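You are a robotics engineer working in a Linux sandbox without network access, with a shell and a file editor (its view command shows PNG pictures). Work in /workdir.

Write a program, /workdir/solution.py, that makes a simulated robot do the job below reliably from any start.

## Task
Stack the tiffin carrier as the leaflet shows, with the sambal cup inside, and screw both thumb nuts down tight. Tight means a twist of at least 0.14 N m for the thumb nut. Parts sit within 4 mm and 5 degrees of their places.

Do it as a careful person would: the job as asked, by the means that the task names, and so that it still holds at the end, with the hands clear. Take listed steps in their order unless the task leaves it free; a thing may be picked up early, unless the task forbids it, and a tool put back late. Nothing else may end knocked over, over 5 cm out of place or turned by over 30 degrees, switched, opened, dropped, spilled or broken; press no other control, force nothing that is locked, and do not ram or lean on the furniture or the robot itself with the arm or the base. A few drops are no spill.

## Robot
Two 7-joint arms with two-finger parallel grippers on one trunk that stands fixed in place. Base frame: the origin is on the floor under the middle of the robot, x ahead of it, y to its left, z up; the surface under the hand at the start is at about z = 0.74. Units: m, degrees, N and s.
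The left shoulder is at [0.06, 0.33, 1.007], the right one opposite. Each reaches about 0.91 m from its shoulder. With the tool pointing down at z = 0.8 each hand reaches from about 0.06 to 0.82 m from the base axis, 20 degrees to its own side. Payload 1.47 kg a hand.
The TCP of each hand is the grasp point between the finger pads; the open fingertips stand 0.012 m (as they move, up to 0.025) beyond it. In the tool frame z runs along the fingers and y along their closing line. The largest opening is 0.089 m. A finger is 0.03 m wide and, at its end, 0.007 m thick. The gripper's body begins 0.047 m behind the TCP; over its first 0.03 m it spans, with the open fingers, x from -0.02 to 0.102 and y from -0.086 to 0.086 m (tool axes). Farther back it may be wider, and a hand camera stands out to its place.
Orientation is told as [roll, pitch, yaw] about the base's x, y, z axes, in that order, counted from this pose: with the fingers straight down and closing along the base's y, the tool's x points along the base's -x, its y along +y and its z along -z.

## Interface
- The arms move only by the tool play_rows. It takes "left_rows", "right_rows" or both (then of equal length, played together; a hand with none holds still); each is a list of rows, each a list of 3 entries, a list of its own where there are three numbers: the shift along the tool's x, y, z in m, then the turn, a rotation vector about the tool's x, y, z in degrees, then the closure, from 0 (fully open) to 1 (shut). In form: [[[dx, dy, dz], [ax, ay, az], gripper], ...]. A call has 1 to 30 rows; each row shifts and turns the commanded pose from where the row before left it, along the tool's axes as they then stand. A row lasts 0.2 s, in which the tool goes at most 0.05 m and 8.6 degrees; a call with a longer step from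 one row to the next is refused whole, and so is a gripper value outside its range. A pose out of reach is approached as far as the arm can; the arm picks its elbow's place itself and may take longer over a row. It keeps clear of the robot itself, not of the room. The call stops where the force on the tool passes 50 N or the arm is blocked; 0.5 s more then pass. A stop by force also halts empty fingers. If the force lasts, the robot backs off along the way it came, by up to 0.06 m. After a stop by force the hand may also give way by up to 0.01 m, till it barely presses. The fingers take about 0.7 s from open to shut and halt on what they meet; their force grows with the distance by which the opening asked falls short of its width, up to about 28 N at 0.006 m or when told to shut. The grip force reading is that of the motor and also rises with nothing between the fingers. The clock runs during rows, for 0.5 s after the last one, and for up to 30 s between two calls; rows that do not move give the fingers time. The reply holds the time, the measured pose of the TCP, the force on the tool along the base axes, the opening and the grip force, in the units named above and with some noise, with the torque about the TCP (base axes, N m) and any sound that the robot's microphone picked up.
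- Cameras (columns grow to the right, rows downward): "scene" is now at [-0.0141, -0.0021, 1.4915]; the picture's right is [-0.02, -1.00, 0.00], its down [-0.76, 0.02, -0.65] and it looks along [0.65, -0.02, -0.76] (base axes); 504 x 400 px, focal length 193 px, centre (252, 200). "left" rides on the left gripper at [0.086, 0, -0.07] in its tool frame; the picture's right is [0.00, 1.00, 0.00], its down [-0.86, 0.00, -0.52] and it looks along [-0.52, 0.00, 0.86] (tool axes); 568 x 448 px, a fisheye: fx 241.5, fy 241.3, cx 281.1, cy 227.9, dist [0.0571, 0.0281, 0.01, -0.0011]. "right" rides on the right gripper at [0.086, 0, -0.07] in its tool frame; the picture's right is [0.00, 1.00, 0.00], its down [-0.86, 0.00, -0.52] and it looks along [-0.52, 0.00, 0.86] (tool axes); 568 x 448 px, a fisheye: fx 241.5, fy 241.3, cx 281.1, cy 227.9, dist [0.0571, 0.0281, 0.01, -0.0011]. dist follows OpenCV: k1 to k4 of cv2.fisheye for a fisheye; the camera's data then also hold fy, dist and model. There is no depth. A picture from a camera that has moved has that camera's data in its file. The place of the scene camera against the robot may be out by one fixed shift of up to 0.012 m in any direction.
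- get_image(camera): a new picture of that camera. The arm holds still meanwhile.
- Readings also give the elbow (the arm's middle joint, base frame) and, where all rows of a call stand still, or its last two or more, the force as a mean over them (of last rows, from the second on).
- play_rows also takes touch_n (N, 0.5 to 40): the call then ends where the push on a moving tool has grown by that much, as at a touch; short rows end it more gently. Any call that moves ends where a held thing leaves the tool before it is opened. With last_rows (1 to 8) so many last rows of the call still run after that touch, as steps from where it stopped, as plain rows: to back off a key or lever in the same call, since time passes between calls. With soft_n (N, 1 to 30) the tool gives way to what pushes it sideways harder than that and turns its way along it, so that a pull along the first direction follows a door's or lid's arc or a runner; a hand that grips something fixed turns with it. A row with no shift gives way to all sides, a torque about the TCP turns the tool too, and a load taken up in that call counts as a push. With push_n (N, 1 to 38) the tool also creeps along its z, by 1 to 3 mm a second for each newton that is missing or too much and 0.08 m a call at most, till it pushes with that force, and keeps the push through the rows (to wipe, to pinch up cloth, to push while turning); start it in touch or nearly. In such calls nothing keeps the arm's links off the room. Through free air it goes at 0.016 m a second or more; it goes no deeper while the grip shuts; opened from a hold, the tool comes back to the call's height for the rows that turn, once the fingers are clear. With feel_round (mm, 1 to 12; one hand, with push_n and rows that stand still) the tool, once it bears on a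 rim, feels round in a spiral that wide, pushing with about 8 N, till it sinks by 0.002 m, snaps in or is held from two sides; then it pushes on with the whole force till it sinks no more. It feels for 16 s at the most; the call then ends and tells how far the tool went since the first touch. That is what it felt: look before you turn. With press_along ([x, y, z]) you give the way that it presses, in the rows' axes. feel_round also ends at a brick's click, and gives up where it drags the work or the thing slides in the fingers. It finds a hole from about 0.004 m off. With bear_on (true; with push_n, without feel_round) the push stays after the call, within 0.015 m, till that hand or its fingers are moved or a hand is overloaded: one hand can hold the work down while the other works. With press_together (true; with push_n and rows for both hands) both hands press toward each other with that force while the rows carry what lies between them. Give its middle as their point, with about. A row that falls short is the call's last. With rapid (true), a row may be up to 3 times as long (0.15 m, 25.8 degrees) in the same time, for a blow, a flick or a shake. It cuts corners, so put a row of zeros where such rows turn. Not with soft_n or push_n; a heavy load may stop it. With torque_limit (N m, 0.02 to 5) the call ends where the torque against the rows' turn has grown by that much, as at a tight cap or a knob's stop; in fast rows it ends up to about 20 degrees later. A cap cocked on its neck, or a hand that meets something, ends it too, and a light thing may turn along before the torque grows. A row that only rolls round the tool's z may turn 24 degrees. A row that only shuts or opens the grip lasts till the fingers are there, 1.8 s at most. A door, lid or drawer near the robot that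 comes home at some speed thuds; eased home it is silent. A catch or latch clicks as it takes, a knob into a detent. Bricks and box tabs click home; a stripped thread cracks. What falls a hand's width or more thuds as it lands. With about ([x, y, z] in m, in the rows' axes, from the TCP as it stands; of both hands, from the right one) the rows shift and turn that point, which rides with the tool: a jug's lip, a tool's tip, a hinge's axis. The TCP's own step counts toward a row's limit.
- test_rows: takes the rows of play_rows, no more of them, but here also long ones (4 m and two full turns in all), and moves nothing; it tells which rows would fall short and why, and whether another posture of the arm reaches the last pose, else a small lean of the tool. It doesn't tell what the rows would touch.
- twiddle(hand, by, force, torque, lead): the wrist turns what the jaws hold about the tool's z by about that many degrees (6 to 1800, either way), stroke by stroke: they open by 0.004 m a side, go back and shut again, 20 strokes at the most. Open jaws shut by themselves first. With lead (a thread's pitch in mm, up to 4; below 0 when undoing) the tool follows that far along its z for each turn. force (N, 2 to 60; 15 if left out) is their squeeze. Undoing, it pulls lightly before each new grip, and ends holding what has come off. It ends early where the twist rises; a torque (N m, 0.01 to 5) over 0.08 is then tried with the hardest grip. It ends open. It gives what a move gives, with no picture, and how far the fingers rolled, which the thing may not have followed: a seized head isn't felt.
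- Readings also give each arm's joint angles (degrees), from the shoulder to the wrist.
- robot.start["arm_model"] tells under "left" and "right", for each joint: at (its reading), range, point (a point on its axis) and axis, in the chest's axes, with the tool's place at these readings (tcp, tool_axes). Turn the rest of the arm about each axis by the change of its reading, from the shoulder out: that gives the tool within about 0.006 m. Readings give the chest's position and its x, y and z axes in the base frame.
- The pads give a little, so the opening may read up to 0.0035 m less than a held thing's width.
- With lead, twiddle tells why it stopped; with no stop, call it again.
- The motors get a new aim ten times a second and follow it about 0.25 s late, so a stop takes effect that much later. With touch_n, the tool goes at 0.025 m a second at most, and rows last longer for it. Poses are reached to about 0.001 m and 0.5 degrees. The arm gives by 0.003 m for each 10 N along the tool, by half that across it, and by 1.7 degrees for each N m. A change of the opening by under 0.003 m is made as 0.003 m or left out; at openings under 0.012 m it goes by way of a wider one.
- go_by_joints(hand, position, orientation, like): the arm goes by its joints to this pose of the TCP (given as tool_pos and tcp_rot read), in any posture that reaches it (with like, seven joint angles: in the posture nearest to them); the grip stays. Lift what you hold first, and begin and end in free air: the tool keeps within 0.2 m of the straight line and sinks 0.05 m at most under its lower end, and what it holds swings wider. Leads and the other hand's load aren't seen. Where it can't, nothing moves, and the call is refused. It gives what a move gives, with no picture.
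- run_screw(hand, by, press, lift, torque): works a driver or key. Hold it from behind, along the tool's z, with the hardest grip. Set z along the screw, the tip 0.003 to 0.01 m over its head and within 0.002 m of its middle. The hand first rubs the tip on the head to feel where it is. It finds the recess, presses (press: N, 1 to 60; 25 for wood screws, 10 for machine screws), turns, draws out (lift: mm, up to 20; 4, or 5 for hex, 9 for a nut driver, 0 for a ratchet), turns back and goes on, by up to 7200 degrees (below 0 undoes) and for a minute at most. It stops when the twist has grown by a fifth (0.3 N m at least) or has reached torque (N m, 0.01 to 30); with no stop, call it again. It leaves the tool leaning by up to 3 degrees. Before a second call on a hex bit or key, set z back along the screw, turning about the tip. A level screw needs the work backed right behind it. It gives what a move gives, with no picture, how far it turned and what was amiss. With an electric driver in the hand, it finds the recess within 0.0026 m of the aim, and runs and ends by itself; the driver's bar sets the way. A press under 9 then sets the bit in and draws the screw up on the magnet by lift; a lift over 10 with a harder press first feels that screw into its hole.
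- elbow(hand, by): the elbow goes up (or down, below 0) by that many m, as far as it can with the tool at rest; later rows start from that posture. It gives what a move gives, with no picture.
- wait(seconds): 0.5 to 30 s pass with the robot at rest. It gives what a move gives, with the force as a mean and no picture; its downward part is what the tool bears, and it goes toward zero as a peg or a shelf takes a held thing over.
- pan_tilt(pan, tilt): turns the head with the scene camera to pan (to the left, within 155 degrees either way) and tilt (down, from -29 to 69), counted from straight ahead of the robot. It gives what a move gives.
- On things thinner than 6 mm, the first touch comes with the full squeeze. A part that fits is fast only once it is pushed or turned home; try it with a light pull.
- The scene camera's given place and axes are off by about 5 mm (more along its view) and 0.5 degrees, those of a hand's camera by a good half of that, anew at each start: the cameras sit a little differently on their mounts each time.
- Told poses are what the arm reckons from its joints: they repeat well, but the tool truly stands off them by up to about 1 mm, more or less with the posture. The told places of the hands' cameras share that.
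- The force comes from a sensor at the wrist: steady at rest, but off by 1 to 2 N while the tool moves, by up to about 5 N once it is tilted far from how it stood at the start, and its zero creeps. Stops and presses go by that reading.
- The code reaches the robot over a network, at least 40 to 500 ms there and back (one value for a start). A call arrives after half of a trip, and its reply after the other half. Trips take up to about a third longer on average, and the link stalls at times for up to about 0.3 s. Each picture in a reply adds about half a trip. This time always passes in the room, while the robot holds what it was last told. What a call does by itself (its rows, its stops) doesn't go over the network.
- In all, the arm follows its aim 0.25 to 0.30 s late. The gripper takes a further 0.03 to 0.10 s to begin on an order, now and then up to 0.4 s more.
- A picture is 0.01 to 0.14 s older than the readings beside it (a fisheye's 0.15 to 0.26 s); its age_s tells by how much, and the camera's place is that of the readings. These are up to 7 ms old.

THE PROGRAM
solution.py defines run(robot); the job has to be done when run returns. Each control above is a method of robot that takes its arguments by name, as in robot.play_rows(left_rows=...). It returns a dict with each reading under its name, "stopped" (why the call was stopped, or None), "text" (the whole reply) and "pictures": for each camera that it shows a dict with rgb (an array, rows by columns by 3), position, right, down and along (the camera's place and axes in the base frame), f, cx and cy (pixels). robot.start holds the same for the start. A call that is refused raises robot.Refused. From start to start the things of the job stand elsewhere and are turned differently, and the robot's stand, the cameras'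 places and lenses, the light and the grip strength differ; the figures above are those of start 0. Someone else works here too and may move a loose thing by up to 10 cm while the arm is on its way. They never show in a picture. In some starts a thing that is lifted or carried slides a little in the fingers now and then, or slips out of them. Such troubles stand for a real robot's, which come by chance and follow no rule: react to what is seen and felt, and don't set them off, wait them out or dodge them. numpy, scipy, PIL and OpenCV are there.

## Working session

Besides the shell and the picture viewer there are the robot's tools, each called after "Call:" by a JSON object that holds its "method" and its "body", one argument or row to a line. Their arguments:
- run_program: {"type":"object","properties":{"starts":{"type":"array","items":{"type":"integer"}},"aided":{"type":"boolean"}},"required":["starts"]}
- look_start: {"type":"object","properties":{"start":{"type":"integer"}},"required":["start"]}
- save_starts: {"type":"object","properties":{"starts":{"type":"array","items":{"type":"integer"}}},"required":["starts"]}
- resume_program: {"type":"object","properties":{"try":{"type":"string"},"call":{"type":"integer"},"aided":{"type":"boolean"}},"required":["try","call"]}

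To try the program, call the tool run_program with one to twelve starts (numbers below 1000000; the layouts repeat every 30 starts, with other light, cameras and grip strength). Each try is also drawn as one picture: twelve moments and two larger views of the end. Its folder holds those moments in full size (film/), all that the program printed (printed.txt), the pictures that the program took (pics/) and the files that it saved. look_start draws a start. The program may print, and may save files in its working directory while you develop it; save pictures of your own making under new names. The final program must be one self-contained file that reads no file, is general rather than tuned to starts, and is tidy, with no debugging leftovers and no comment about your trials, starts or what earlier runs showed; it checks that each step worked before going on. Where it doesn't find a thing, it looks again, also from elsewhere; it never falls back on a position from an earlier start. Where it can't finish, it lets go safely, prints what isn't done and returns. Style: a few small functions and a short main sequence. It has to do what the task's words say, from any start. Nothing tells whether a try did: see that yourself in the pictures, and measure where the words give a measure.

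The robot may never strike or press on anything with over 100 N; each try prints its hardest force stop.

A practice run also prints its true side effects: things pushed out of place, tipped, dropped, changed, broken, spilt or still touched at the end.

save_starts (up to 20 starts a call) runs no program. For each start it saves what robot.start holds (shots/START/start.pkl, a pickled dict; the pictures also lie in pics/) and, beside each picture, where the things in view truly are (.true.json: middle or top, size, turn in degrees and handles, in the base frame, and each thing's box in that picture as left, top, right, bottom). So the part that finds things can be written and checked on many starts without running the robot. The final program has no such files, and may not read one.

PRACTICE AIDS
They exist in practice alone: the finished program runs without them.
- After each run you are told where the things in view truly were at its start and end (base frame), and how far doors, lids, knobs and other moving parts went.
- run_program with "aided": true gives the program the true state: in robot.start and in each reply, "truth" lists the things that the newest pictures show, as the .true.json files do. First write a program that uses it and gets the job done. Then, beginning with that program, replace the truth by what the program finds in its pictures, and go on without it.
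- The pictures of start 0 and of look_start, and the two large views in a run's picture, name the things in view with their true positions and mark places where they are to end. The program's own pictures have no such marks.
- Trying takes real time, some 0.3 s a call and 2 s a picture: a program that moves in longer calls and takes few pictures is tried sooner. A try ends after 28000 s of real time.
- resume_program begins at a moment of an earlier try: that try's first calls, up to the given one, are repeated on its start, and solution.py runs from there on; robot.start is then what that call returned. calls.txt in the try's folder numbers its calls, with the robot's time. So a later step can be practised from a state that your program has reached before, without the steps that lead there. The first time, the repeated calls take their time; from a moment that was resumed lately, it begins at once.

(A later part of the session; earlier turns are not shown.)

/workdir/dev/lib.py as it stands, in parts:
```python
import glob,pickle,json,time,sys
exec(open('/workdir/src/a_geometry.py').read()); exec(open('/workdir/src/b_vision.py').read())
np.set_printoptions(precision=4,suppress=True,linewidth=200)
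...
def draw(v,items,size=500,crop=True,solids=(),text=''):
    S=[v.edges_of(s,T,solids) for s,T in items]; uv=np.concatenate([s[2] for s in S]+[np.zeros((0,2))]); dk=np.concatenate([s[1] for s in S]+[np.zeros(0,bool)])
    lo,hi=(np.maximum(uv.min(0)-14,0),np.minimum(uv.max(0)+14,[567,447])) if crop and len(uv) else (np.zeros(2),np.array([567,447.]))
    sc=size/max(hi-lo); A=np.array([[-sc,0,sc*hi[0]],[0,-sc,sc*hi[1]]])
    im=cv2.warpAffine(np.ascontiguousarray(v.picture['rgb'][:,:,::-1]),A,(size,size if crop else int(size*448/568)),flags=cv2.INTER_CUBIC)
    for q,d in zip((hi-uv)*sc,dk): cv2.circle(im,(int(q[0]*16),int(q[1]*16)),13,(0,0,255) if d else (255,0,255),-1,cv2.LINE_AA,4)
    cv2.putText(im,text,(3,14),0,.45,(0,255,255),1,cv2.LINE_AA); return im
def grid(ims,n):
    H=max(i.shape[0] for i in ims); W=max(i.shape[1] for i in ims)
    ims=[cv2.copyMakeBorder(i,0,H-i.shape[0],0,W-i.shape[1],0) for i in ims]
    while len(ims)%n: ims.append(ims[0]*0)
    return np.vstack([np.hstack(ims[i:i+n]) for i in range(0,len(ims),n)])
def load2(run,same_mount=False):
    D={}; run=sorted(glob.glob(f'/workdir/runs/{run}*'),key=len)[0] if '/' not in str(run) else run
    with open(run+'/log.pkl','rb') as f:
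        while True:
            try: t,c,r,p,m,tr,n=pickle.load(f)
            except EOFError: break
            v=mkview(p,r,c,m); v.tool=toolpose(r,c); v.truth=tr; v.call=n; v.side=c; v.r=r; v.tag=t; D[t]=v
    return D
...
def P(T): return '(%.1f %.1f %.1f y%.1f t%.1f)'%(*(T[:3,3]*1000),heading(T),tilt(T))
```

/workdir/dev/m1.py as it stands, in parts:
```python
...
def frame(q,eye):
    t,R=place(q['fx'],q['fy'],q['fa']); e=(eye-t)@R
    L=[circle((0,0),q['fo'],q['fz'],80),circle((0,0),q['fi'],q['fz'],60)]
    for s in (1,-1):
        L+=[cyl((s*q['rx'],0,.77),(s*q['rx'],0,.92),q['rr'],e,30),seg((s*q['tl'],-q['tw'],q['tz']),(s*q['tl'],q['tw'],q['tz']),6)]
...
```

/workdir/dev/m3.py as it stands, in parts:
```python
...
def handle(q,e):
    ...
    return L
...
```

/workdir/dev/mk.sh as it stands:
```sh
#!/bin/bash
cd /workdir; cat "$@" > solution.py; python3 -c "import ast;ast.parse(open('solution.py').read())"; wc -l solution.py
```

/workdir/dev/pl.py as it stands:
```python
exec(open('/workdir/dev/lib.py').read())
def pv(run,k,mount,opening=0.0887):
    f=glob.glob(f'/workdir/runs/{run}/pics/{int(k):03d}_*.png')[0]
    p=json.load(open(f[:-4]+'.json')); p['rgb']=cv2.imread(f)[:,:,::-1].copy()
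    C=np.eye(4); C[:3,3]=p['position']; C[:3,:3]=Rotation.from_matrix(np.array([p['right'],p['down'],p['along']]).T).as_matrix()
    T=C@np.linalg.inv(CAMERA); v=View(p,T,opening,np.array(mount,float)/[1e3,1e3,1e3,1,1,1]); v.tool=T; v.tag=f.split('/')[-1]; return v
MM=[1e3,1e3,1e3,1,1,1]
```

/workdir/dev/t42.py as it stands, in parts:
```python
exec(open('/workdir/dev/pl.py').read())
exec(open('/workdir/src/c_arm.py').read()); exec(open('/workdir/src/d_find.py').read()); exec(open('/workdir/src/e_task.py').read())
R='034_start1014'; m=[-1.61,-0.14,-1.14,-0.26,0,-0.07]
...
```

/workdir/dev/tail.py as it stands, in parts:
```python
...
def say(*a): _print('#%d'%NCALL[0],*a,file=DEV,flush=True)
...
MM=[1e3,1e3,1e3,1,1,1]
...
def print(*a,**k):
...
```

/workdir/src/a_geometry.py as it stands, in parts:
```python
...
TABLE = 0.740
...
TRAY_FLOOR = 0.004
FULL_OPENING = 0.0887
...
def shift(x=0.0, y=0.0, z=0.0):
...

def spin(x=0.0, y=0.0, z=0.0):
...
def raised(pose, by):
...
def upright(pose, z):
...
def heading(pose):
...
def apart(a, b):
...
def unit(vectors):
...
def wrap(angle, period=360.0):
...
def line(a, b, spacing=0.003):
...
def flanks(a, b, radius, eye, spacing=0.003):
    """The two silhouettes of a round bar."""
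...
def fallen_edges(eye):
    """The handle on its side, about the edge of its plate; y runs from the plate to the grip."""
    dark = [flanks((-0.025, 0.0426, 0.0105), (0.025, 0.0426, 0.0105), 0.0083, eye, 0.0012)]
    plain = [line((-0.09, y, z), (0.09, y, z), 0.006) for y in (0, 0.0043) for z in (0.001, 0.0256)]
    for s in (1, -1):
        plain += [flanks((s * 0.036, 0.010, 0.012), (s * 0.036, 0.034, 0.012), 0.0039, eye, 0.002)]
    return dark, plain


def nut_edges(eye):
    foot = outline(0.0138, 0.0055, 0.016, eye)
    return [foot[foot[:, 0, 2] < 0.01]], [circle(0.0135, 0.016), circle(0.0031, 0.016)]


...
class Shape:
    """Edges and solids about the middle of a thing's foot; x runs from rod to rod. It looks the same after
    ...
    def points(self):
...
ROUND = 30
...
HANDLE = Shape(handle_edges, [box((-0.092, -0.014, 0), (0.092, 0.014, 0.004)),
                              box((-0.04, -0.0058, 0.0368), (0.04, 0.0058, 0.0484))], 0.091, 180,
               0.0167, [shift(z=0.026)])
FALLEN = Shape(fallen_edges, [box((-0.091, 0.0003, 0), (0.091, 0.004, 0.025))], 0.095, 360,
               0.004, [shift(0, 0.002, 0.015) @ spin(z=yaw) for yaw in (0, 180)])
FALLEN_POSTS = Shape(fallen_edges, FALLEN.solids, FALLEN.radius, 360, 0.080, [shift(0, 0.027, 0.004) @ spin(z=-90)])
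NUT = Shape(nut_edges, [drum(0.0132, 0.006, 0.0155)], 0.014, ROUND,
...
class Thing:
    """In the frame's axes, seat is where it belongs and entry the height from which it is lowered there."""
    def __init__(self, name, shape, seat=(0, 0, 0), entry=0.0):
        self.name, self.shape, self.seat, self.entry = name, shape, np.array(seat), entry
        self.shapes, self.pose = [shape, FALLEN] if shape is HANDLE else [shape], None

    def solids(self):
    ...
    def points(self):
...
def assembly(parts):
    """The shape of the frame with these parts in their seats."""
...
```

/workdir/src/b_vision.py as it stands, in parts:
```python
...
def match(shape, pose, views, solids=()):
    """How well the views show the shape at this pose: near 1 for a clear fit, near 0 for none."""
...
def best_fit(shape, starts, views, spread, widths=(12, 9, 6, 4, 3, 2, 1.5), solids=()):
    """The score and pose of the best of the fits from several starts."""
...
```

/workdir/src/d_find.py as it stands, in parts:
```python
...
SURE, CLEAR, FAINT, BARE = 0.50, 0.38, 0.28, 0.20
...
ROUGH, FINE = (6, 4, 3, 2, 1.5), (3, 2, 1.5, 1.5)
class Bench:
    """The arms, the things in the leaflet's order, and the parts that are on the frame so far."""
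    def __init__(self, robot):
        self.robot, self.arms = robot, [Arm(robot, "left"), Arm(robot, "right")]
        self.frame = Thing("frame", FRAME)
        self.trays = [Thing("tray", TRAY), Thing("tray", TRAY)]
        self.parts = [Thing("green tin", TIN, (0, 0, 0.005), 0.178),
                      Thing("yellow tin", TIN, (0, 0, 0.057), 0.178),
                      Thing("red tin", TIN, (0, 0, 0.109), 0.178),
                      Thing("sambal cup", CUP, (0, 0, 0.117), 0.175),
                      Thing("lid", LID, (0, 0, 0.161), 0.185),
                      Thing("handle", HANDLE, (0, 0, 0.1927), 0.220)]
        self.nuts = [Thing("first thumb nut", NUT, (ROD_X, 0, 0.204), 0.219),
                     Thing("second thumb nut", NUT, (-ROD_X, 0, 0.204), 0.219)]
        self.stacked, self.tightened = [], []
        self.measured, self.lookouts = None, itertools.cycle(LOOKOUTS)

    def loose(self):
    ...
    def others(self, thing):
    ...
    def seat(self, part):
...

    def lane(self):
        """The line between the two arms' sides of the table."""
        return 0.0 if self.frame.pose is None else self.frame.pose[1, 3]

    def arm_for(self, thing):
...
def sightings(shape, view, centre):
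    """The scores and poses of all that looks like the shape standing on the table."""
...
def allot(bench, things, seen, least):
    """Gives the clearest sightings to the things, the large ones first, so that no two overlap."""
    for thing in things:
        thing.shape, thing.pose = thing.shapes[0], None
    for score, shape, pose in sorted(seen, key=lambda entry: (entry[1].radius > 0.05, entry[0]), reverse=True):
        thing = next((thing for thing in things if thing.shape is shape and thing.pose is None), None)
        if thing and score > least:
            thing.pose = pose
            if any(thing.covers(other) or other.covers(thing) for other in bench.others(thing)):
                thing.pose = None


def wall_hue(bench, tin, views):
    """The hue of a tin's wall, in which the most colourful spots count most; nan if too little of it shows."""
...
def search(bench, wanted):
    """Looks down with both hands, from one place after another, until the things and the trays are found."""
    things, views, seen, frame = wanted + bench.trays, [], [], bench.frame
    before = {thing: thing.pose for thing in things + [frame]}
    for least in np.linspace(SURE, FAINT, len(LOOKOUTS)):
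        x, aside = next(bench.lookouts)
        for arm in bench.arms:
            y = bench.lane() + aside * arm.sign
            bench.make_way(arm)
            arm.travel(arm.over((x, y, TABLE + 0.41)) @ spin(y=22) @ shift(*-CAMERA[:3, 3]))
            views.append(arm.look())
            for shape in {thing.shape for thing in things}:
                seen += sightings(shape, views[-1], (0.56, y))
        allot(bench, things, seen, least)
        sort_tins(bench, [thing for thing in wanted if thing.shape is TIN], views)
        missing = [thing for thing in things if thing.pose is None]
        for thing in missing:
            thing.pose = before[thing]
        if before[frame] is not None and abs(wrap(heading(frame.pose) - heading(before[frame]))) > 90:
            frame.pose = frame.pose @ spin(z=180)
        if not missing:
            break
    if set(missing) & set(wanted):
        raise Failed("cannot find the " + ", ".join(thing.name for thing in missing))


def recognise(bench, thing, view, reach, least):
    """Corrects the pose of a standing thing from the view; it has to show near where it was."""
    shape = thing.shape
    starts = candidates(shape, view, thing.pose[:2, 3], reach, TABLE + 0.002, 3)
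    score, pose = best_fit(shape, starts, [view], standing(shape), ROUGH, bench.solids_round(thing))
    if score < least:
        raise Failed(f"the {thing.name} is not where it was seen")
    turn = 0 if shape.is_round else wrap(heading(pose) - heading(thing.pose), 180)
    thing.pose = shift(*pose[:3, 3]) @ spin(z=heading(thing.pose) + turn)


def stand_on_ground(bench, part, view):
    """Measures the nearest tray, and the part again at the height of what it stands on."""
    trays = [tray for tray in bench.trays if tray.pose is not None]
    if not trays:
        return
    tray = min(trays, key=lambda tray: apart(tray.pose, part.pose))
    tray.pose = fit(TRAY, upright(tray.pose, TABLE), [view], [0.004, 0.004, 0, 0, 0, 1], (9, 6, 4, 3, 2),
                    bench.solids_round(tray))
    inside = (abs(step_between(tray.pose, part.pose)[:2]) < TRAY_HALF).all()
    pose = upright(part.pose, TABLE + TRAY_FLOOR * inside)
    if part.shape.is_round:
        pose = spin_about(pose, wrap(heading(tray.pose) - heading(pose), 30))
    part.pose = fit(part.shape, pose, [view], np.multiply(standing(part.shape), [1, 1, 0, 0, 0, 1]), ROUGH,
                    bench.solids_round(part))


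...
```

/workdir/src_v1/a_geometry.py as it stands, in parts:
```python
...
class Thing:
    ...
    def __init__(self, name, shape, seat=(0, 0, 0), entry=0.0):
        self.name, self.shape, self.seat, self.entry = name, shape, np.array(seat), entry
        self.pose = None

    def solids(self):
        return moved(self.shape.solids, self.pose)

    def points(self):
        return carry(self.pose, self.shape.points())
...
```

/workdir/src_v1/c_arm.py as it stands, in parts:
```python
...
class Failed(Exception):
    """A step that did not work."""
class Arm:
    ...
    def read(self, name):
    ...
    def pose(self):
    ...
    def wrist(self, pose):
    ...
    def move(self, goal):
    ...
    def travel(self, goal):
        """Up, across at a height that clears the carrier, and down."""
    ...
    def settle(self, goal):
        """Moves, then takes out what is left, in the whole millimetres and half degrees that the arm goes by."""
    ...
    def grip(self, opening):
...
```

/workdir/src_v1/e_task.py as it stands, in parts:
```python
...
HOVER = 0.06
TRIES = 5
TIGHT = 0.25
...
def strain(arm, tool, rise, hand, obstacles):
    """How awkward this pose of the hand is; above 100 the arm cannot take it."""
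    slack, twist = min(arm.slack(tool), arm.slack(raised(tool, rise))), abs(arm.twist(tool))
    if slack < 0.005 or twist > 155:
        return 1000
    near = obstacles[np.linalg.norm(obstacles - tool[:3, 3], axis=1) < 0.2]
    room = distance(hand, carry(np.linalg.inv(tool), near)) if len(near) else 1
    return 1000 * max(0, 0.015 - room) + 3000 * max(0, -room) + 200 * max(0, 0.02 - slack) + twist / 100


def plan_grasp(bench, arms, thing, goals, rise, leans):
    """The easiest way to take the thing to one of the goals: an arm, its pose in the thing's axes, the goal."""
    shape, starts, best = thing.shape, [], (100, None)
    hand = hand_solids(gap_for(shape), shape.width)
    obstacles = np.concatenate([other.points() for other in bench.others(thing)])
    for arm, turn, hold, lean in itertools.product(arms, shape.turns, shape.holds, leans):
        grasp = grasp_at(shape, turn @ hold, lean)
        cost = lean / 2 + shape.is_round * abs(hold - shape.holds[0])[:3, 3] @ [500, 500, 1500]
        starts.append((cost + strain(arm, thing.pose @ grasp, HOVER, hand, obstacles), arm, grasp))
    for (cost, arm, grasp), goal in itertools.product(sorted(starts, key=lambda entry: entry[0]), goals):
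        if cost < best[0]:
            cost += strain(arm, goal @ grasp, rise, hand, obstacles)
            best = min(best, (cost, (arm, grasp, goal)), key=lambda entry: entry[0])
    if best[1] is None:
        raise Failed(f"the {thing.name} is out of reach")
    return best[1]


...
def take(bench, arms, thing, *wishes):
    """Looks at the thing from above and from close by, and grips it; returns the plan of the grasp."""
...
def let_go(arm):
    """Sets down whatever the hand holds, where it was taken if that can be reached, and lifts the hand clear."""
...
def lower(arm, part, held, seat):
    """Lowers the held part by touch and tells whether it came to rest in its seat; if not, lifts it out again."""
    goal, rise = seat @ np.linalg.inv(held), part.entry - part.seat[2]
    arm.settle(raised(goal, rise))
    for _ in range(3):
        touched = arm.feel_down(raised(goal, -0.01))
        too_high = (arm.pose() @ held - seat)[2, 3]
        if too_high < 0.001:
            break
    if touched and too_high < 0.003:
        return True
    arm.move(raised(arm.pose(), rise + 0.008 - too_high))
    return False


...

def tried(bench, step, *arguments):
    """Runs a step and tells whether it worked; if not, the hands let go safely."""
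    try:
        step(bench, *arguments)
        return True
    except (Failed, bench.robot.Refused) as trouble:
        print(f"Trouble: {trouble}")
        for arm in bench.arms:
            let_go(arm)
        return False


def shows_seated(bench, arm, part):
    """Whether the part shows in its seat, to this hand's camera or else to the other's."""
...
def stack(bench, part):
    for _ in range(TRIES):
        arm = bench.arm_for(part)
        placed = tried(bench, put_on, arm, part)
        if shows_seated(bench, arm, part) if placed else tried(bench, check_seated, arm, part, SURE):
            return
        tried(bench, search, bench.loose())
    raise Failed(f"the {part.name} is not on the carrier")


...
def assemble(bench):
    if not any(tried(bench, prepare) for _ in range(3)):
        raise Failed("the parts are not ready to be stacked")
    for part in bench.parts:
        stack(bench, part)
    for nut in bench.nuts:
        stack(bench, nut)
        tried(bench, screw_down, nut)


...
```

```bash
cd /workdir && python3 - <<'E'
def sub(f,a,b,n=1):
    s=open(f).read(); assert s.count(a)==n,(f,a,s.count(a)); open(f,'w').write(s.replace(a,b))
G='src/a_geometry.py'; V='src/b_vision.py'; F='src/d_find.py'; T='src/e_task.py'
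sub(G,'''        self.shapes, self.pose = [shape, FALLEN] if shape is HANDLE else [shape], None
''','''        self.pose = None

    def forms(self):
        """The shapes in which it may turn up, the usual one first."""
        return [HANDLE, FALLEN] if self.shape in (HANDLE, FALLEN, FALLEN_POSTS) else [self.shape]
''')
sub(F,'thing.shapes[0], None','thing.forms()[0], None')
sub(F,'if thing.shape is shape and thing.pose is None), None)','if shape in thing.forms() and thing.pose is None), None)')
sub(F,'''            thing.pose = pose
            if any(thing.covers''','''            thing.shape, thing.pose = shape, pose
            if any(thing.covers''')
sub(F,'''                thing.pose = None


def wall_hue''','''                thing.shape, thing.pose = thing.forms()[0], None


def wall_hue''')
sub(F,'for shape in {thing.shape for thing in things}:','for shape in {shape for thing in things for shape in thing.forms()}:')
sub(F,'wrap(heading(pose) - heading(thing.pose), 180)','wrap(heading(pose) - heading(thing.pose), shape.period)')
sub(F,'wrap(heading(tray.pose) - heading(pose), 30)','wrap(heading(tray.pose) - heading(pose), ROUND)')
sub(F,'''    trays = [tray for tray in bench.trays if tray.pose is not None]
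    if not trays:
        return
    tray = min(trays, key=lambda tray: apart(tray.pose, part.pose))
''','''    tray = bench.nearest_tray(part)
    if tray is None:
        return
''')
sub(F,'''    def lane(self):''','''    def nearest_tray(self, thing):
        trays = [tray for tray in self.trays if tray.pose is not None]
        return min(trays, key=lambda tray: apart(tray.pose, thing.pose), default=None)

    def lane(self):''')
sub(F,'''        self.parts = [Thing("green tin"''','''        self.handle = Thing("handle", HANDLE, (0, 0, 0.1927), 0.220)
        self.parts = [Thing("green tin"''')
sub(F,'''                      Thing("handle", HANDLE, (0, 0, 0.1927), 0.220)]''','''                      self.handle]''')
sub(T,'TRIES = 5','TRIES = 6')
sub(T,'''    """The easiest way to take the thing to one of the goals: an arm, its pose in the thing's axes, the goal."""
''','''    """The easiest way to take the thing to one of the goals: an arm, its pose in the thing's axes, the goal.
    The hand comes and goes from above, so all that lies under an obstacle is barred too."""
''')
sub(T,'''    obstacles = np.concatenate([other.points() for other in bench.others(thing)])
''','''    tops = np.concatenate([other.points() for other in bench.others(thing)])
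    obstacles = np.concatenate([tops[tops[:, 2] > TABLE + drop] - [0, 0, drop] for drop in np.arange(0, 0.25, 0.04)])
''')
sub(T,'''    """How awkward this pose of the hand is; above 100 the arm cannot take it."""
    slack, twist = min(arm.slack(tool), arm.slack(raised(tool, rise))), abs(arm.twist(tool))
    if slack < 0.005 or twist > 155:
''','''    """How awkward this pose of the hand is; above 100 the arm cannot take it. Near the body
    the hand must not lean much, or the arm swings its elbow out."""
    slack, twist = min(arm.slack(tool), arm.slack(raised(tool, rise))), abs(arm.twist(tool))
    cramped = arm.slack(tool) > 0.2 and tool[:2, 2] @ unit(arm.wrist(tool)[:2]) > 0.2
    if slack < 0.005 or twist > 155 or cramped:
''')
sub(T,'''    arm.settle(raised(goal, rise))
    for _ in range(3):''','''    if arm.slack(raised(goal, rise + 0.008)) < 0:
        raise Failed(f"the {part.name} has slid too far in the fingers")
    arm.settle(raised(goal, rise))
    for _ in range(3):''')
sub(T,'''def tried(bench''','''def stand_up(bench, arm, handle):
    """Lays the fallen handle on a tray with its grip inwards, then takes it by its posts and tips it on to its plate."""
    ground = bench.nearest_tray(handle) or handle
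    spot = shift(*ground.pose[:2, 3], TABLE + TRAY_FLOOR) @ spin(z=90 + 90 * arm.sign)
    for shape, goals, lean in ((FALLEN, [spot @ spin(z=yaw) for yaw in (0, -35, 35)], 0),
                               (FALLEN_POSTS, [spot @ spin(x=83)], -10)):
        handle.shape = shape
        _, grasp, goal = take(bench, [arm], handle, goals, HOVER, [lean])
        handle.pose, arm.load = upright(goal, goal[2, 3]), goal @ grasp
        let_go(arm)


def tried(bench''')
sub(T,'''        placed = tried(bench, put_on, arm, part)
        if shows_seated(bench, arm, part) if placed else tried(bench, check_seated, arm, part, SURE):
            return
        tried(bench, search, bench.loose())
    raise Failed(f"the {part.name} is not on the carrier")
''','''        if part.shape is FALLEN:
            tried(bench, stand_up, arm, part)
        elif tried(bench, put_on, arm, part):
            shows_seated(bench, arm, part)
        else:
            tried(bench, check_seated, arm, part, SURE)
        if part in bench.stacked:
            return
        tried(bench, search, bench.loose())
    raise Failed(f"the {part.name} is not on the carrier")


def confirm(bench, part):
    """Makes sure that a stacked part is still in its seat."""
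    if not shows_seated(bench, min(bench.arms, key=lambda arm: apart(arm.pose(), part.pose)), part):
        bench.stacked.remove(part)
        raise Failed(f"the {part.name} has left its place")
''')
sub(T,'''        stack(bench, nut)
        tried(bench, screw_down, nut)''','''        stack(bench, nut)
        confirm(bench, bench.handle)
        tried(bench, screw_down, nut)''')
E
cat > dev/t44.py <<'E'
exec(open('/workdir/dev/pl.py').read())
for f in 'c_arm','d_find','e_task': exec(open(f'/workdir/src/{f}.py').read())
class Rb: start={}
b=Bench(Rb)
R='034_start1014'
for k in (327,336,345,352,360,392): v=pv(R,k,[0]*6); print(k,'slack %.4f'%b.arms[1].slack(v.tool))
ims=[]
V=[pv('034_start1013',k,[0]*6) for k in (338,344,348,352)]
for r in ('036_start300','036_start303'):
    D=load2(r); L=[v for v in D.values() if v.side=='right']
    V+=[v for v in L if 'drop' in v.tag][-1:] if r.endswith('300') else [D['6drop']]
    V+=[v for v in L if 'search' in v.tag and v.call>100][:3]
for v in V:
    out=[]
    for sh in (FALLEN,HANDLE):
        t=time.time(); S=sorted(sightings(sh,v,(0.56,-0.25)),key=lambda e:-e[0]); out.append(S)
        print(v.tag,'F' if sh is FALLEN else 'H',['%.2f'%s[0] for s in S[:3]],P(S[0][2]) if S else '','%.1fs'%(time.time()-t))
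    ims.append(draw(v,[(FALLEN,out[0][0][2])],420,text=v.tag))
cv2.imwrite('view/a.png',grid(ims,4))
E
python3 dev/t44.py
```

```text
327 slack 0.0210
336 slack 0.0061
345 slack 0.0028
352 slack 0.0035
360 slack 0.0039
392 slack 0.0053
338_right.png F ['0.70', '0.43', '0.39'] (551.6 -238.7 743.9 y86.1 t0.0) 5.7s
338_right.png H ['0.51', '0.44', '0.42'] (563.9 -230.1 742.1 y87.8 t0.0) 2.0s
344_right.png F ['0.60', '0.40', '0.38'] (551.5 -234.5 742.0 y86.0 t0.0) 6.8s
344_right.png H ['0.46', '0.36', '0.34'] (532.4 -300.0 742.1 y87.0 t0.0) 2.4s
348_right.png F ['0.76', '0.42', '0.38'] (548.7 -246.2 742.0 y85.7 t0.0) 6.9s
348_right.png H ['0.51', '0.50', '0.39'] (558.3 -233.5 742.2 y85.5 t0.0) 2.2s
352_right.png F ['0.64', '0.39', '0.32'] (550.2 -242.8 743.6 y86.0 t0.0) 5.4s
352_right.png H ['0.40', '0.37', '0.23'] (557.5 -243.4 741.7 y85.7 t0.0) 1.9s
9drop F ['0.62', '0.46', '0.40'] (499.9 -352.6 744.3 y96.7 t0.0) 4.5s
9drop H ['0.49', '0.46', '0.46'] (505.5 -318.9 742.3 y99.0 t0.0) 1.6s
26search F ['0.67', '0.40', '0.34'] (501.8 -347.0 743.2 y97.0 t0.0) 4.2s
26search H ['0.37', '0.34', '0.33'] (659.2 -490.7 742.1 y7.9 t0.0) 1.5s
28search F ['0.64', '0.51', '0.45'] (502.8 -346.5 743.5 y96.8 t0.0) 3.9s
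28search H ['0.46', '0.42', '0.41'] (507.0 -311.8 741.5 y96.6 t0.0) 1.5s
30search F ['0.62', '0.40', '0.39'] (500.6 -348.6 741.5 y96.7 t0.0) 4.1s
30search H ['0.32', '0.29', '0.26'] (730.2 -578.3 742.3 y91.4 t0.0) 1.5s
6drop F ['0.72', '0.48', '0.44'] (622.2 -318.5 740.4 y-96.5 t0.0) 4.6s
6drop H ['0.38', '0.38', '0.36'] (618.4 -276.3 741.8 y86.4 t0.0) 1.6s
47search F ['0.72', '0.45', '0.41'] (622.8 -327.2 739.9 y-93.6 t0.0) 4.1s
47search H ['0.41', '0.38', '0.35'] (510.5 -11.6 742.0 y101.9 t0.0) 1.7s
49search F ['0.64', '0.49', '0.41'] (623.9 -319.9 740.7 y-94.5 t0.0) 4.5s
49search H ['0.44', '0.41', '0.34'] (548.7 -364.8 741.9 y86.8 t0.0) 1.8s
51search F ['0.70', '0.48', '0.48'] (623.7 -320.0 740.9 y-95.9 t0.0) 4.5s
51search H ['0.35', '0.33', '0.29'] (640.1 -323.6 741.8 y89.2 t0.0) 2.0s
```

View /workdir/view/a.png

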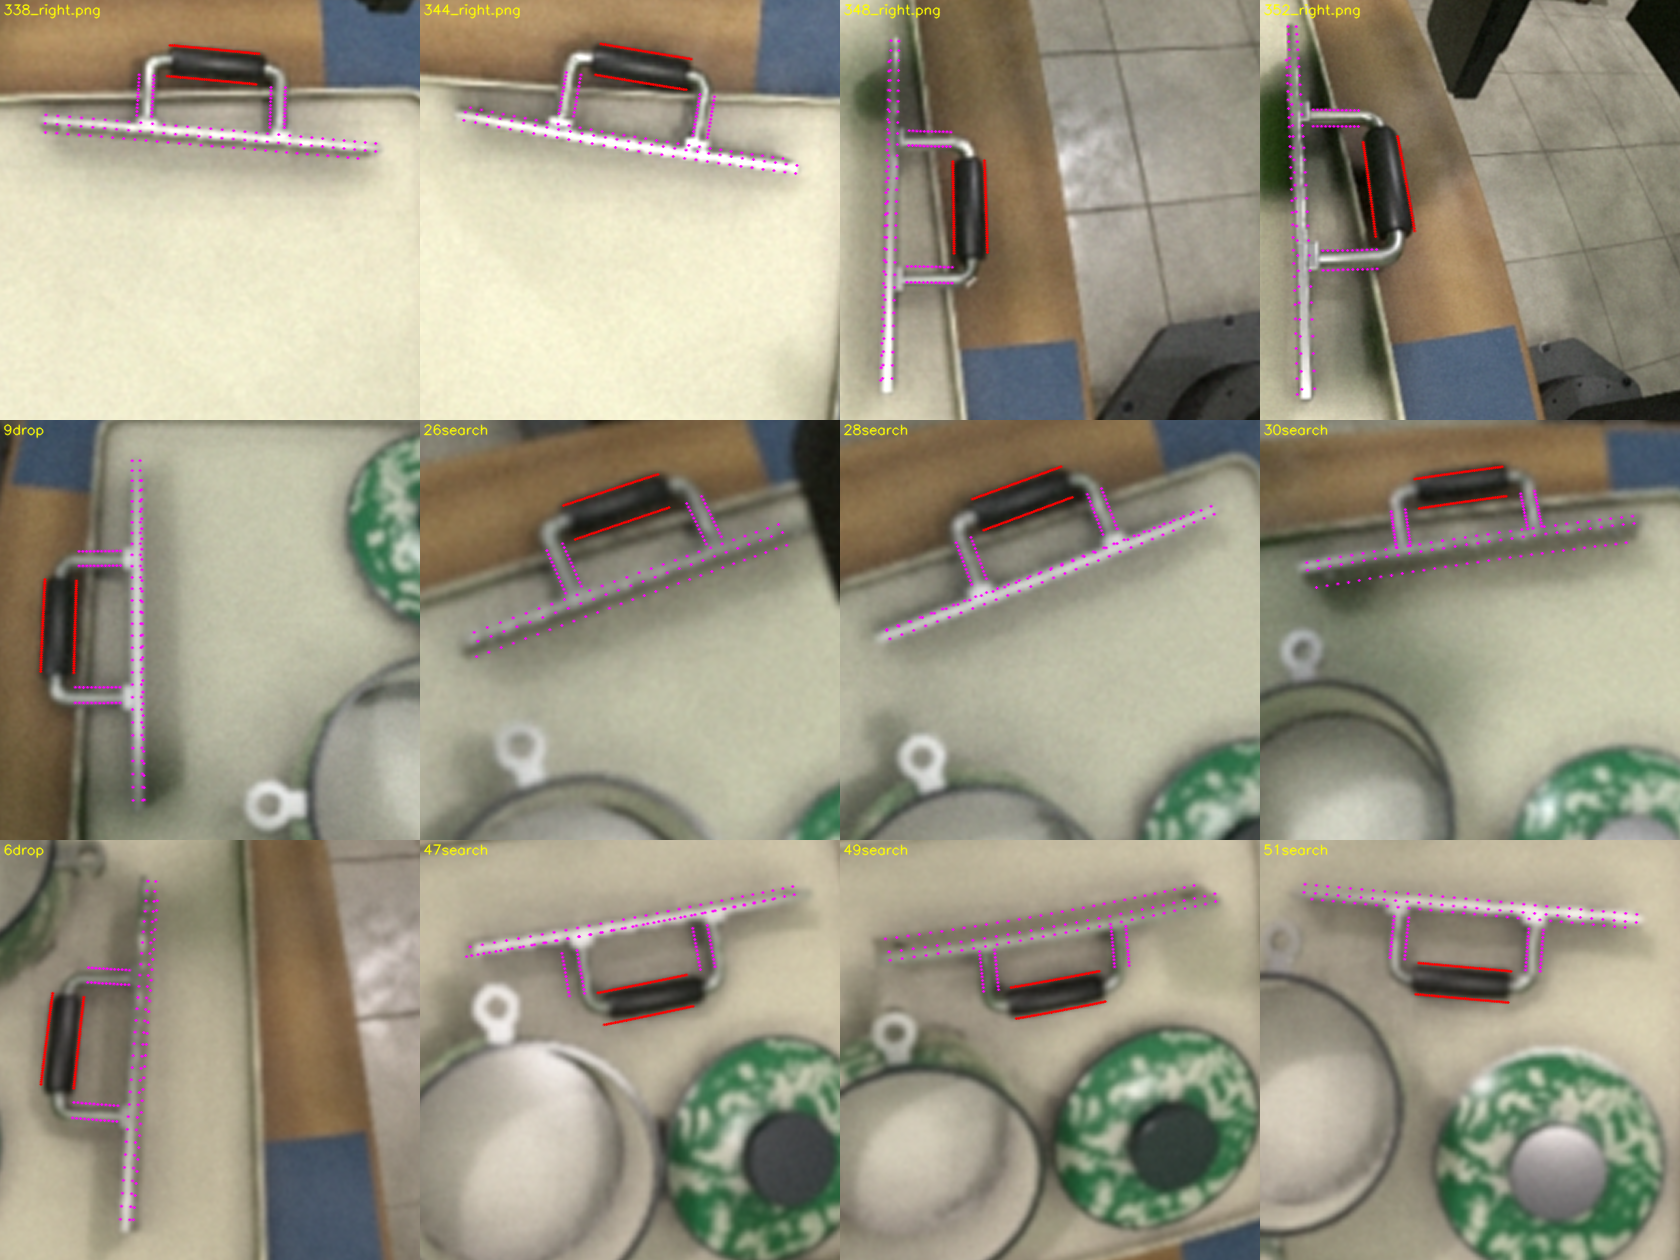

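```bash
cd /workdir && cat > dev/t45.py <<'E'
exec(open('/workdir/dev/pl.py').read())
for f in 'c_arm','d_find','e_task': exec(open(f'/workdir/src/{f}.py').read())
def mk(px=0.036,by=0.0426,bx=0.025,pr=0.0039,pl=0.09):
    def e(eye):
        dark=[flanks((-bx+.001,by,0.0105),(bx-.001,by,0.0105),0.0083,eye,0.0015)]
        plain=[line((-0.09,y,z),(0.09,y,z),0.009) for y in (0,0.0043) for z in (0.001,0.0256)]
        for s in (1,-1):
            dark+=[line((s*bx,by-s*0.007,0.013),(s*bx,by+s*0.007,0.013),0.001)]
            plain+=[flanks((s*px,0.010,0.012),(s*px,0.033,0.012),pr,eye,0.0012)]
        return dark,plain
    return Shape(e,FALLEN.solids,.095,360,0,[])
V=[(pv('034_start1013',k,[0]*6),shift(.55,-.243,.744)@spin(z=86)) for k in (338,344,348,352)]
D=load2('036_start300'); V+=[(D[k],shift(.501,-.35,.744)@spin(z=97)) for k in ('9drop','26search','28search','30search')]
D=load2('036_start303'); V+=[(D[k],shift(.623,-.321,.744)@spin(z=-95)) for k in ('6drop','47search','49search','51search')]
def ev(**k):
    sh=mk(**k); return np.array([best_fit(sh,[p@shift(x) for x in (0,-.004,.004)],[v],[.004,.004,.004,0,0,3],ROUGH)[0] for v,p in V])
for k in [{}]+[dict(px=p) for p in (.033,.034,.035,.037)]+[dict(px=.035,bx=p) for p in (.023,.024,.026,.027)]+[dict(px=.035,by=p) for p in (.041,.044)]+[dict(px=.035,pr=p) for p in (.003,.0035,.0045)]:
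    s=ev(**k); print(k,'%.3f'%s.mean(),s.round(2))
E
python3 dev/t45.py
```

```text
{} 0.561 [0.57 0.45 0.58 0.47 0.49 0.57 0.56 0.61 0.64 0.63 0.5  0.67]
{'px': 0.033} 0.526 [0.53 0.47 0.57 0.45 0.46 0.47 0.48 0.47 0.65 0.65 0.5  0.62]
{'px': 0.034} 0.544 [0.54 0.43 0.58 0.46 0.49 0.51 0.49 0.55 0.68 0.65 0.51 0.63]
{'px': 0.035} 0.555 [0.57 0.45 0.65 0.48 0.52 0.54 0.53 0.62 0.61 0.57 0.5  0.63]
{'px': 0.037} 0.558 [0.56 0.53 0.59 0.47 0.49 0.57 0.52 0.58 0.63 0.64 0.5  0.62]
{'px': 0.035, 'bx': 0.023} 0.515 [0.51 0.42 0.57 0.47 0.44 0.51 0.48 0.57 0.58 0.62 0.46 0.55]
{'px': 0.035, 'bx': 0.024} 0.533 [0.58 0.43 0.59 0.47 0.46 0.5  0.5  0.57 0.59 0.62 0.49 0.59]
{'px': 0.035, 'bx': 0.026} 0.560 [0.57 0.45 0.62 0.46 0.53 0.53 0.52 0.6  0.68 0.6  0.5  0.67]
{'px': 0.035, 'bx': 0.027} 0.549 [0.58 0.43 0.61 0.45 0.48 0.52 0.51 0.55 0.67 0.6  0.51 0.68]
{'px': 0.035, 'by': 0.041} 0.558 [0.6  0.46 0.6  0.41 0.53 0.6  0.56 0.51 0.62 0.64 0.56 0.61]
{'px': 0.035, 'by': 0.044} 0.533 [0.57 0.47 0.59 0.54 0.47 0.48 0.5  0.52 0.68 0.54 0.47 0.58]
{'px': 0.035, 'pr': 0.003} 0.605 [0.67 0.54 0.64 0.54 0.56 0.59 0.6  0.67 0.67 0.59 0.49 0.7 ]
{'px': 0.035, 'pr': 0.0035} 0.575 [0.62 0.47 0.64 0.52 0.54 0.57 0.56 0.65 0.64 0.57 0.5  0.61]
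{'px': 0.035, 'pr': 0.0045} 0.521 [0.51 0.42 0.53 0.36 0.46 0.5  0.51 0.56 0.6  0.61 0.51 0.68]
```

```bash
cd /workdir && python3 - <<'E'
s=open('dev/t45.py').read(); s=s[:s.index('for k in [{}]')]
s+='''
for k in [dict(px=a,pr=b,by=c,bx=.0255) for a in (.035,.036) for b in (.0025,.003) for c in (.0412,.042)]:
    s=ev(**k); print(k,'%.3f'%s.mean(),s.round(2))
'''
open('dev/t45.py','w').write(s)
E
python3 dev/t45.py; nproc
```

```text
{'px': 0.035, 'pr': 0.0025, 'by': 0.0412, 'bx': 0.0255} 0.649 [0.71 0.59 0.72 0.51 0.63 0.67 0.62 0.63 0.74 0.63 0.57 0.76]
{'px': 0.035, 'pr': 0.0025, 'by': 0.042, 'bx': 0.0255} 0.645 [0.7  0.6  0.71 0.5  0.63 0.62 0.6  0.72 0.72 0.66 0.55 0.75]
{'px': 0.035, 'pr': 0.003, 'by': 0.0412, 'bx': 0.0255} 0.640 [0.71 0.55 0.73 0.54 0.58 0.67 0.64 0.6  0.7  0.65 0.58 0.73]
{'px': 0.035, 'pr': 0.003, 'by': 0.042, 'bx': 0.0255} 0.618 [0.69 0.53 0.66 0.45 0.56 0.61 0.6  0.69 0.71 0.62 0.55 0.73]
{'px': 0.036, 'pr': 0.0025, 'by': 0.0412, 'bx': 0.0255} 0.660 [0.71 0.59 0.76 0.48 0.62 0.67 0.64 0.61 0.75 0.71 0.63 0.74]
{'px': 0.036, 'pr': 0.0025, 'by': 0.042, 'bx': 0.0255} 0.660 [0.71 0.59 0.78 0.51 0.63 0.65 0.61 0.63 0.75 0.71 0.58 0.76]
{'px': 0.036, 'pr': 0.003, 'by': 0.0412, 'bx': 0.0255} 0.639 [0.68 0.57 0.69 0.44 0.62 0.65 0.62 0.6  0.73 0.71 0.61 0.74]
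{'px': 0.036, 'pr': 0.003, 'by': 0.042, 'bx': 0.0255} 0.645 [0.69 0.58 0.7  0.51 0.62 0.64 0.62 0.61 0.72 0.7  0.59 0.77]
2
```

```bash
cd /workdir && python3 - <<'E'
def sub(f,a,b,n=1):
    s=open(f).read(); assert s.count(a)==n,(f,a,s.count(a)); open(f,'w').write(s.replace(a,b))
G='src/a_geometry.py'; T='src/e_task.py'
s=open(G).read(); i=s.index('    dark = [flanks((-0.025, 0.0426, 0.0105)'); j=s.index('def nut_edges')
open(G,'w').write(s[:i]+'''    dark = [flanks((-0.0245, 0.0418, 0.0105), (0.0245, 0.0418, 0.0105), 0.0083, eye, 0.0015)]
    plain = [line((-0.09, y, z), (0.09, y, z), 0.009) for y in (0, 0.0043) for z in (0.001, 0.0256)]
    for s in (1, -1):
        dark += [line((s * 0.0255, 0.0418 - s * 0.007, 0.013), (s * 0.0255, 0.0418 + s * 0.007, 0.013), 0.001)]
        plain += [flanks((s * 0.036, 0.010, 0.012), (s * 0.036, 0.033, 0.012), 0.0027, eye, 0.0012)]
    return dark, plain


'''+s[j:])
sub(G,'360, 0.080,','360, 0.078,')
sub(T,'if arm.slack(raised(goal, rise + 0.008)) < 0:','if arm.slack(raised(goal, rise)) < 0.002:')
E
cat > dev/t46.py <<'E'
exec(open('/workdir/dev/pl.py').read())
for f in 'c_arm','d_find','e_task': exec(open(f'/workdir/src/{f}.py').read())
from multiprocessing import Pool
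def job(r):
    D=load2(r); L=[v for v in D.values() if 'search' in v.tag][:2]; f=[];h=[]
    for v in L:
        c=(0.56,0.22 if v.side=='left' else -0.22)
        f+=[s[0] for s in sightings(FALLEN,v,c)]; h+=[s[0] for s in sightings(HANDLE,v,c)]
    return r.split('/')[-1],round(max(f),2),round(max(h),2)
if __name__=='__main__':
    V=[pv('034_start1013',k,[0]*6) for k in (338,344,348,352)]
    D=load2('036_start300'); V+=[D[k] for k in ('9drop','26search','28search','30search')]
    D=load2('036_start303'); V+=[D[k] for k in ('6drop','47search','49search','51search')]
    for v in V: print(v.tag,sorted([round(float(s[0]),2) for s in sightings(FALLEN,v,(0.56,-0.25))])[::-1][:3])
    runs=sorted(glob.glob('/workdir/runs/02[79]_*')+glob.glob('/workdir/runs/03[01]_*'))
    with Pool(2) as p: R=p.map(job,runs)
    print([(a[4:],float(b),float(c)) for a,b,c in R])
E
OMP_NUM_THREADS=1 python3 dev/t46.py
```

```text
338_right.png [0.66, 0.4, 0.32]
344_right.png [0.59, 0.36, 0.31]
348_right.png [0.69, 0.35, 0.32]
352_right.png [0.52, 0.2, 0.2]
9drop [0.64, 0.33, 0.29]
26search [0.67, 0.26, 0.2]
28search [0.64, 0.36, 0.33]
30search [0.61, 0.35, 0.27]
6drop [0.76, 0.31, 0.29]
47search [0.71, 0.32, 0.29]
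49search [0.61, 0.38, 0.32]
51search [0.75, 0.42, 0.33]
[('start200', 0.32, 0.71), ('start202', 0.31, 0.77), ('start209', 0.36, 0.79), ('start210', 0.3, 0.76), ('start211', 0.27, 0.73), ('start214', 0.35, 0.72), ('start215', 0.36, 0.74), ('start217', 0.31, 0.66), ('start219', 0.42, 0.81), ('start224', 0.39, 0.78), ('start225', 0.4, 0.77), ('start43', 0.37, 0.78), ('start239', 0.34, 0.8), ('start240', 0.31, 0.71), ('start241', 0.31, 0.71), ('start242', 0.32, 0.72), ('start243', 0.36, 0.78), ('start244', 0.32, 0.72), ('start245', 0.34, 0.69), ('start246', 0.36, 0.79), ('start247', 0.34, 0.81), ('start248', 0.41, 0.78), ('start249', 0.4, 0.82), ('start250', 0.29, 0.74), ('start251', 0.4, 0.8), ('start252', 0.32, 0.74), ('start253', 0.35, 0.78), ('start254', 0.29, 0.78), ('start255', 0.37, 0.73), ('start256', 0.31, 0.78), ('start257', 0.33, 0.77), ('start258', 0.3, 0.76), ('start259', 0.28, 0.76), ('start260', 0.3, 0.74), ('start261', 0.36, 0.76), ('start262', 0.33, 0.78), ('start263', 0.35, 0.8)]
```

```bash
cd /workdir && python3 - <<'E'
def sub(f,a,b,n=1):
    s=open(f).read(); assert s.count(a)==n,(f,a,s.count(a)); open(f,'w').write(s.replace(a,b))
F='src/d_find.py'
sub(F,'if thing and score > least:','if thing and score > (SURE if shape is FALLEN else least):')
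E
cat > dev/mkres.py <<'E'
import sys,re
run,after=sys.argv[1],sys.argv[2]
L=open(f'/workdir/runs/{run}/dev.txt').read().split('\n')
M={}
for l in L:
    m=re.match(r'#\d+ cal (\w+) \[(.*?)\]',l)
    if m: M[m[1]]=[float(x) for x in m[2].split()]
i=next(i for i,l in enumerate(L) if 'seated '+after in l)
x,y,yaw=re.search(r'\(([-\d.]+) ([-\d.]+) [\d.]+ y([-\d.]+)',L[i-1]).groups()
open('/workdir/dev/state.py','w').write(f'''
def restore(bench):
    for a,m in zip(bench.arms,{[M['left'],M['right']]}): a.mount[:]=np.array(m)/MM
    bench.frame.pose=shift({x}/1e3,{y}/1e3,.74)@spin(z={yaw})
    for p in bench.parts:
        p.pose=bench.seat(p); bench.stacked.append(p)
        if p.name=={after!r}: break
    bench.frame.shape=assembly(bench.stacked)
    search(bench,bench.loose())
''')
print('resume at',L[i].split()[0])
E
cat > dev/topple.py <<'E'

def htruth():
    t=[t for t in SPY[0].truth or [] if t['name'].startswith('carrying')]
    return (t[0]['centre'],t[0]['yaw'],t[0]['tilt']) if t else None
def topple(bench,dx,dy,yaw,roll):
    h=bench.handle; arm=bench.arm_for(h); tray=bench.nearest_tray(h)
    goal=shift(tray.pose[0,3]+dx,tray.pose[1,3]+dy,TABLE+0.004)@spin(z=yaw)
    _,grasp,goal=take(bench,[arm],h,[goal@t for t in HANDLE.turns],HOVER,[0])
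    tool=raised(goal@grasp,0.03)
    arm.travel(tool); arm.move(shift(*tool[:3,3])@spin(z=yaw)@spin(x=roll)@spin(z=-yaw)@shift(*-tool[:3,3])@tool)
    arm.load=None; arm.grip(0.05); arm.move(arm.pose()@shift(z=-0.06)); arm.grip(FULL_OPENING)
def assemble(bench):
    restore(bench); h=bench.handle
    for case in CASES:
        if not tried(bench,topple,*case): break
        tried(bench,search,[h]); say('TOPPLED',case,htruth(),'fallen' if h.shape is FALLEN else 'standing')
        for _ in range(2):
            if h.shape is FALLEN:
                tried(bench,stand_up,bench.arm_for(h),h); tried(bench,search,[h]); say('STOOD',htruth(),'fallen' if h.shape is FALLEN else 'standing')
        if h.shape is FALLEN: break
    stack(bench,h)
E
echo "CASES=[(-0.09,0,90,55),(-0.06,0,90,-55)]" > dev/cases.py
python3 dev/mkres.py 030_start243 lid; cat dev/state.py; dev/mk.sh src/*.py dev/harness.py dev/state.py dev/cases.py dev/topple.py dev/tail.py
```

```text
resume at #256

def restore(bench):
    for a,m in zip(bench.arms,[[-1.93, 2.13, 0.69, -0.51, 0.06, -0.04], [-3.17, -0.18, -6.71, 0.14, 0.12, 0.06]]): a.mount[:]=np.array(m)/MM
    bench.frame.pose=shift(590.5/1e3,-21.5/1e3,.74)@spin(z=48.5)
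    for p in bench.parts:
        p.pose=bench.seat(p); bench.stacked.append(p)
        if p.name=='lid': break
    bench.frame.shape=assembly(bench.stacked)
    search(bench,bench.loose())
1225 solution.py
```

Call:
{"method": "resume_program", "body": {
  "try": "030_start243",
  "call": 256,
  "aided": true
}}

```text
start 243: the program ran to its end; ended at 1471 s after 405 calls; force stops 0; side effects: none; picture: runs/037_start243/film.png
truly, at the start (base frame, m): carrier frame middle [0.649, -0.058, 0.847], turned 133.0 degrees; green tiffin tin middle [0.722, -0.415, 0.773], turned -4.0 degrees; yellow tiffin tin middle [0.712, 0.295, 0.773], turned 1.0 degrees; red tiffin tin middle [0.714, 0.145, 0.773], turned 1.0 degrees; sambal cup middle [0.593, 0.218, 0.761], turned -179.0 degrees; tiffin lid middle [0.755, -0.274, 0.76], turned 176.0 degrees; carrying handle middle [0.602, -0.32, 0.769], turned -94.0 degrees; thumb nut middle [0.582, 0.303, 0.752], turned -179.0 degrees; thumb nut middle [0.584, 0.133, 0.752], turned -179.0 degrees; beige tray middle [0.678, 0.219, 0.747], turned -89.0 degrees; hall door lever middle [0.189, 0.572, 1.021], turned to -0.0 degrees (shut 0.0, open 40.0)
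truly, at the end (base frame, m): carrier frame middle [0.591, -0.022, 0.847], turned 49.0 degrees; green tiffin tin middle [0.592, -0.021, 0.774], turned 49.0 degrees; yellow tiffin tin middle [0.59, -0.022, 0.826], turned 48.0 degrees; red tiffin tin middle [0.591, -0.022, 0.878], turned 48.0 degrees; tiffin lid middle [0.591, -0.022, 0.917], turned -168.0 degrees; carrying handle middle [0.7, -0.322, 0.754], turned -179.0 degrees; thumb nut middle [0.582, 0.303, 0.752], turned -179.0 degrees; thumb nut middle [0.584, 0.133, 0.752], turned -179.0 degrees; beige tray middle [0.678, 0.219, 0.747], turned -89.0 degrees; cream tray middle [0.696, -0.346, 0.747], turned -94.0 degrees; hall door lever middle [0.189, 0.572, 1.021], turned to -0.0 degrees (shut 0.0, open 40.0)
truly, parts that move: hall door lever turns from 0 (shut) to 40 (open) degrees: -0 at the start, -0 to -0 on the way, -0 at the end
Trouble: the fingers do not close on the handle
Trouble: the fingers do not close on the handle
Trouble: the fingers do not close on the handle
Trouble: the fingers do not close on the handle
Trouble: the fingers do not close on the handle
Trouble: the fingers do not close on the handle
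Trouble: the fingers do not close on the handle
Trouble: the fingers do not close on the handle
Trouble: the handle is not on the carrier
Not done: put on the handle, put on the first thumb nut, put on the second thumb nut, tighten the first thumb nut, tighten the second thumb nut
```

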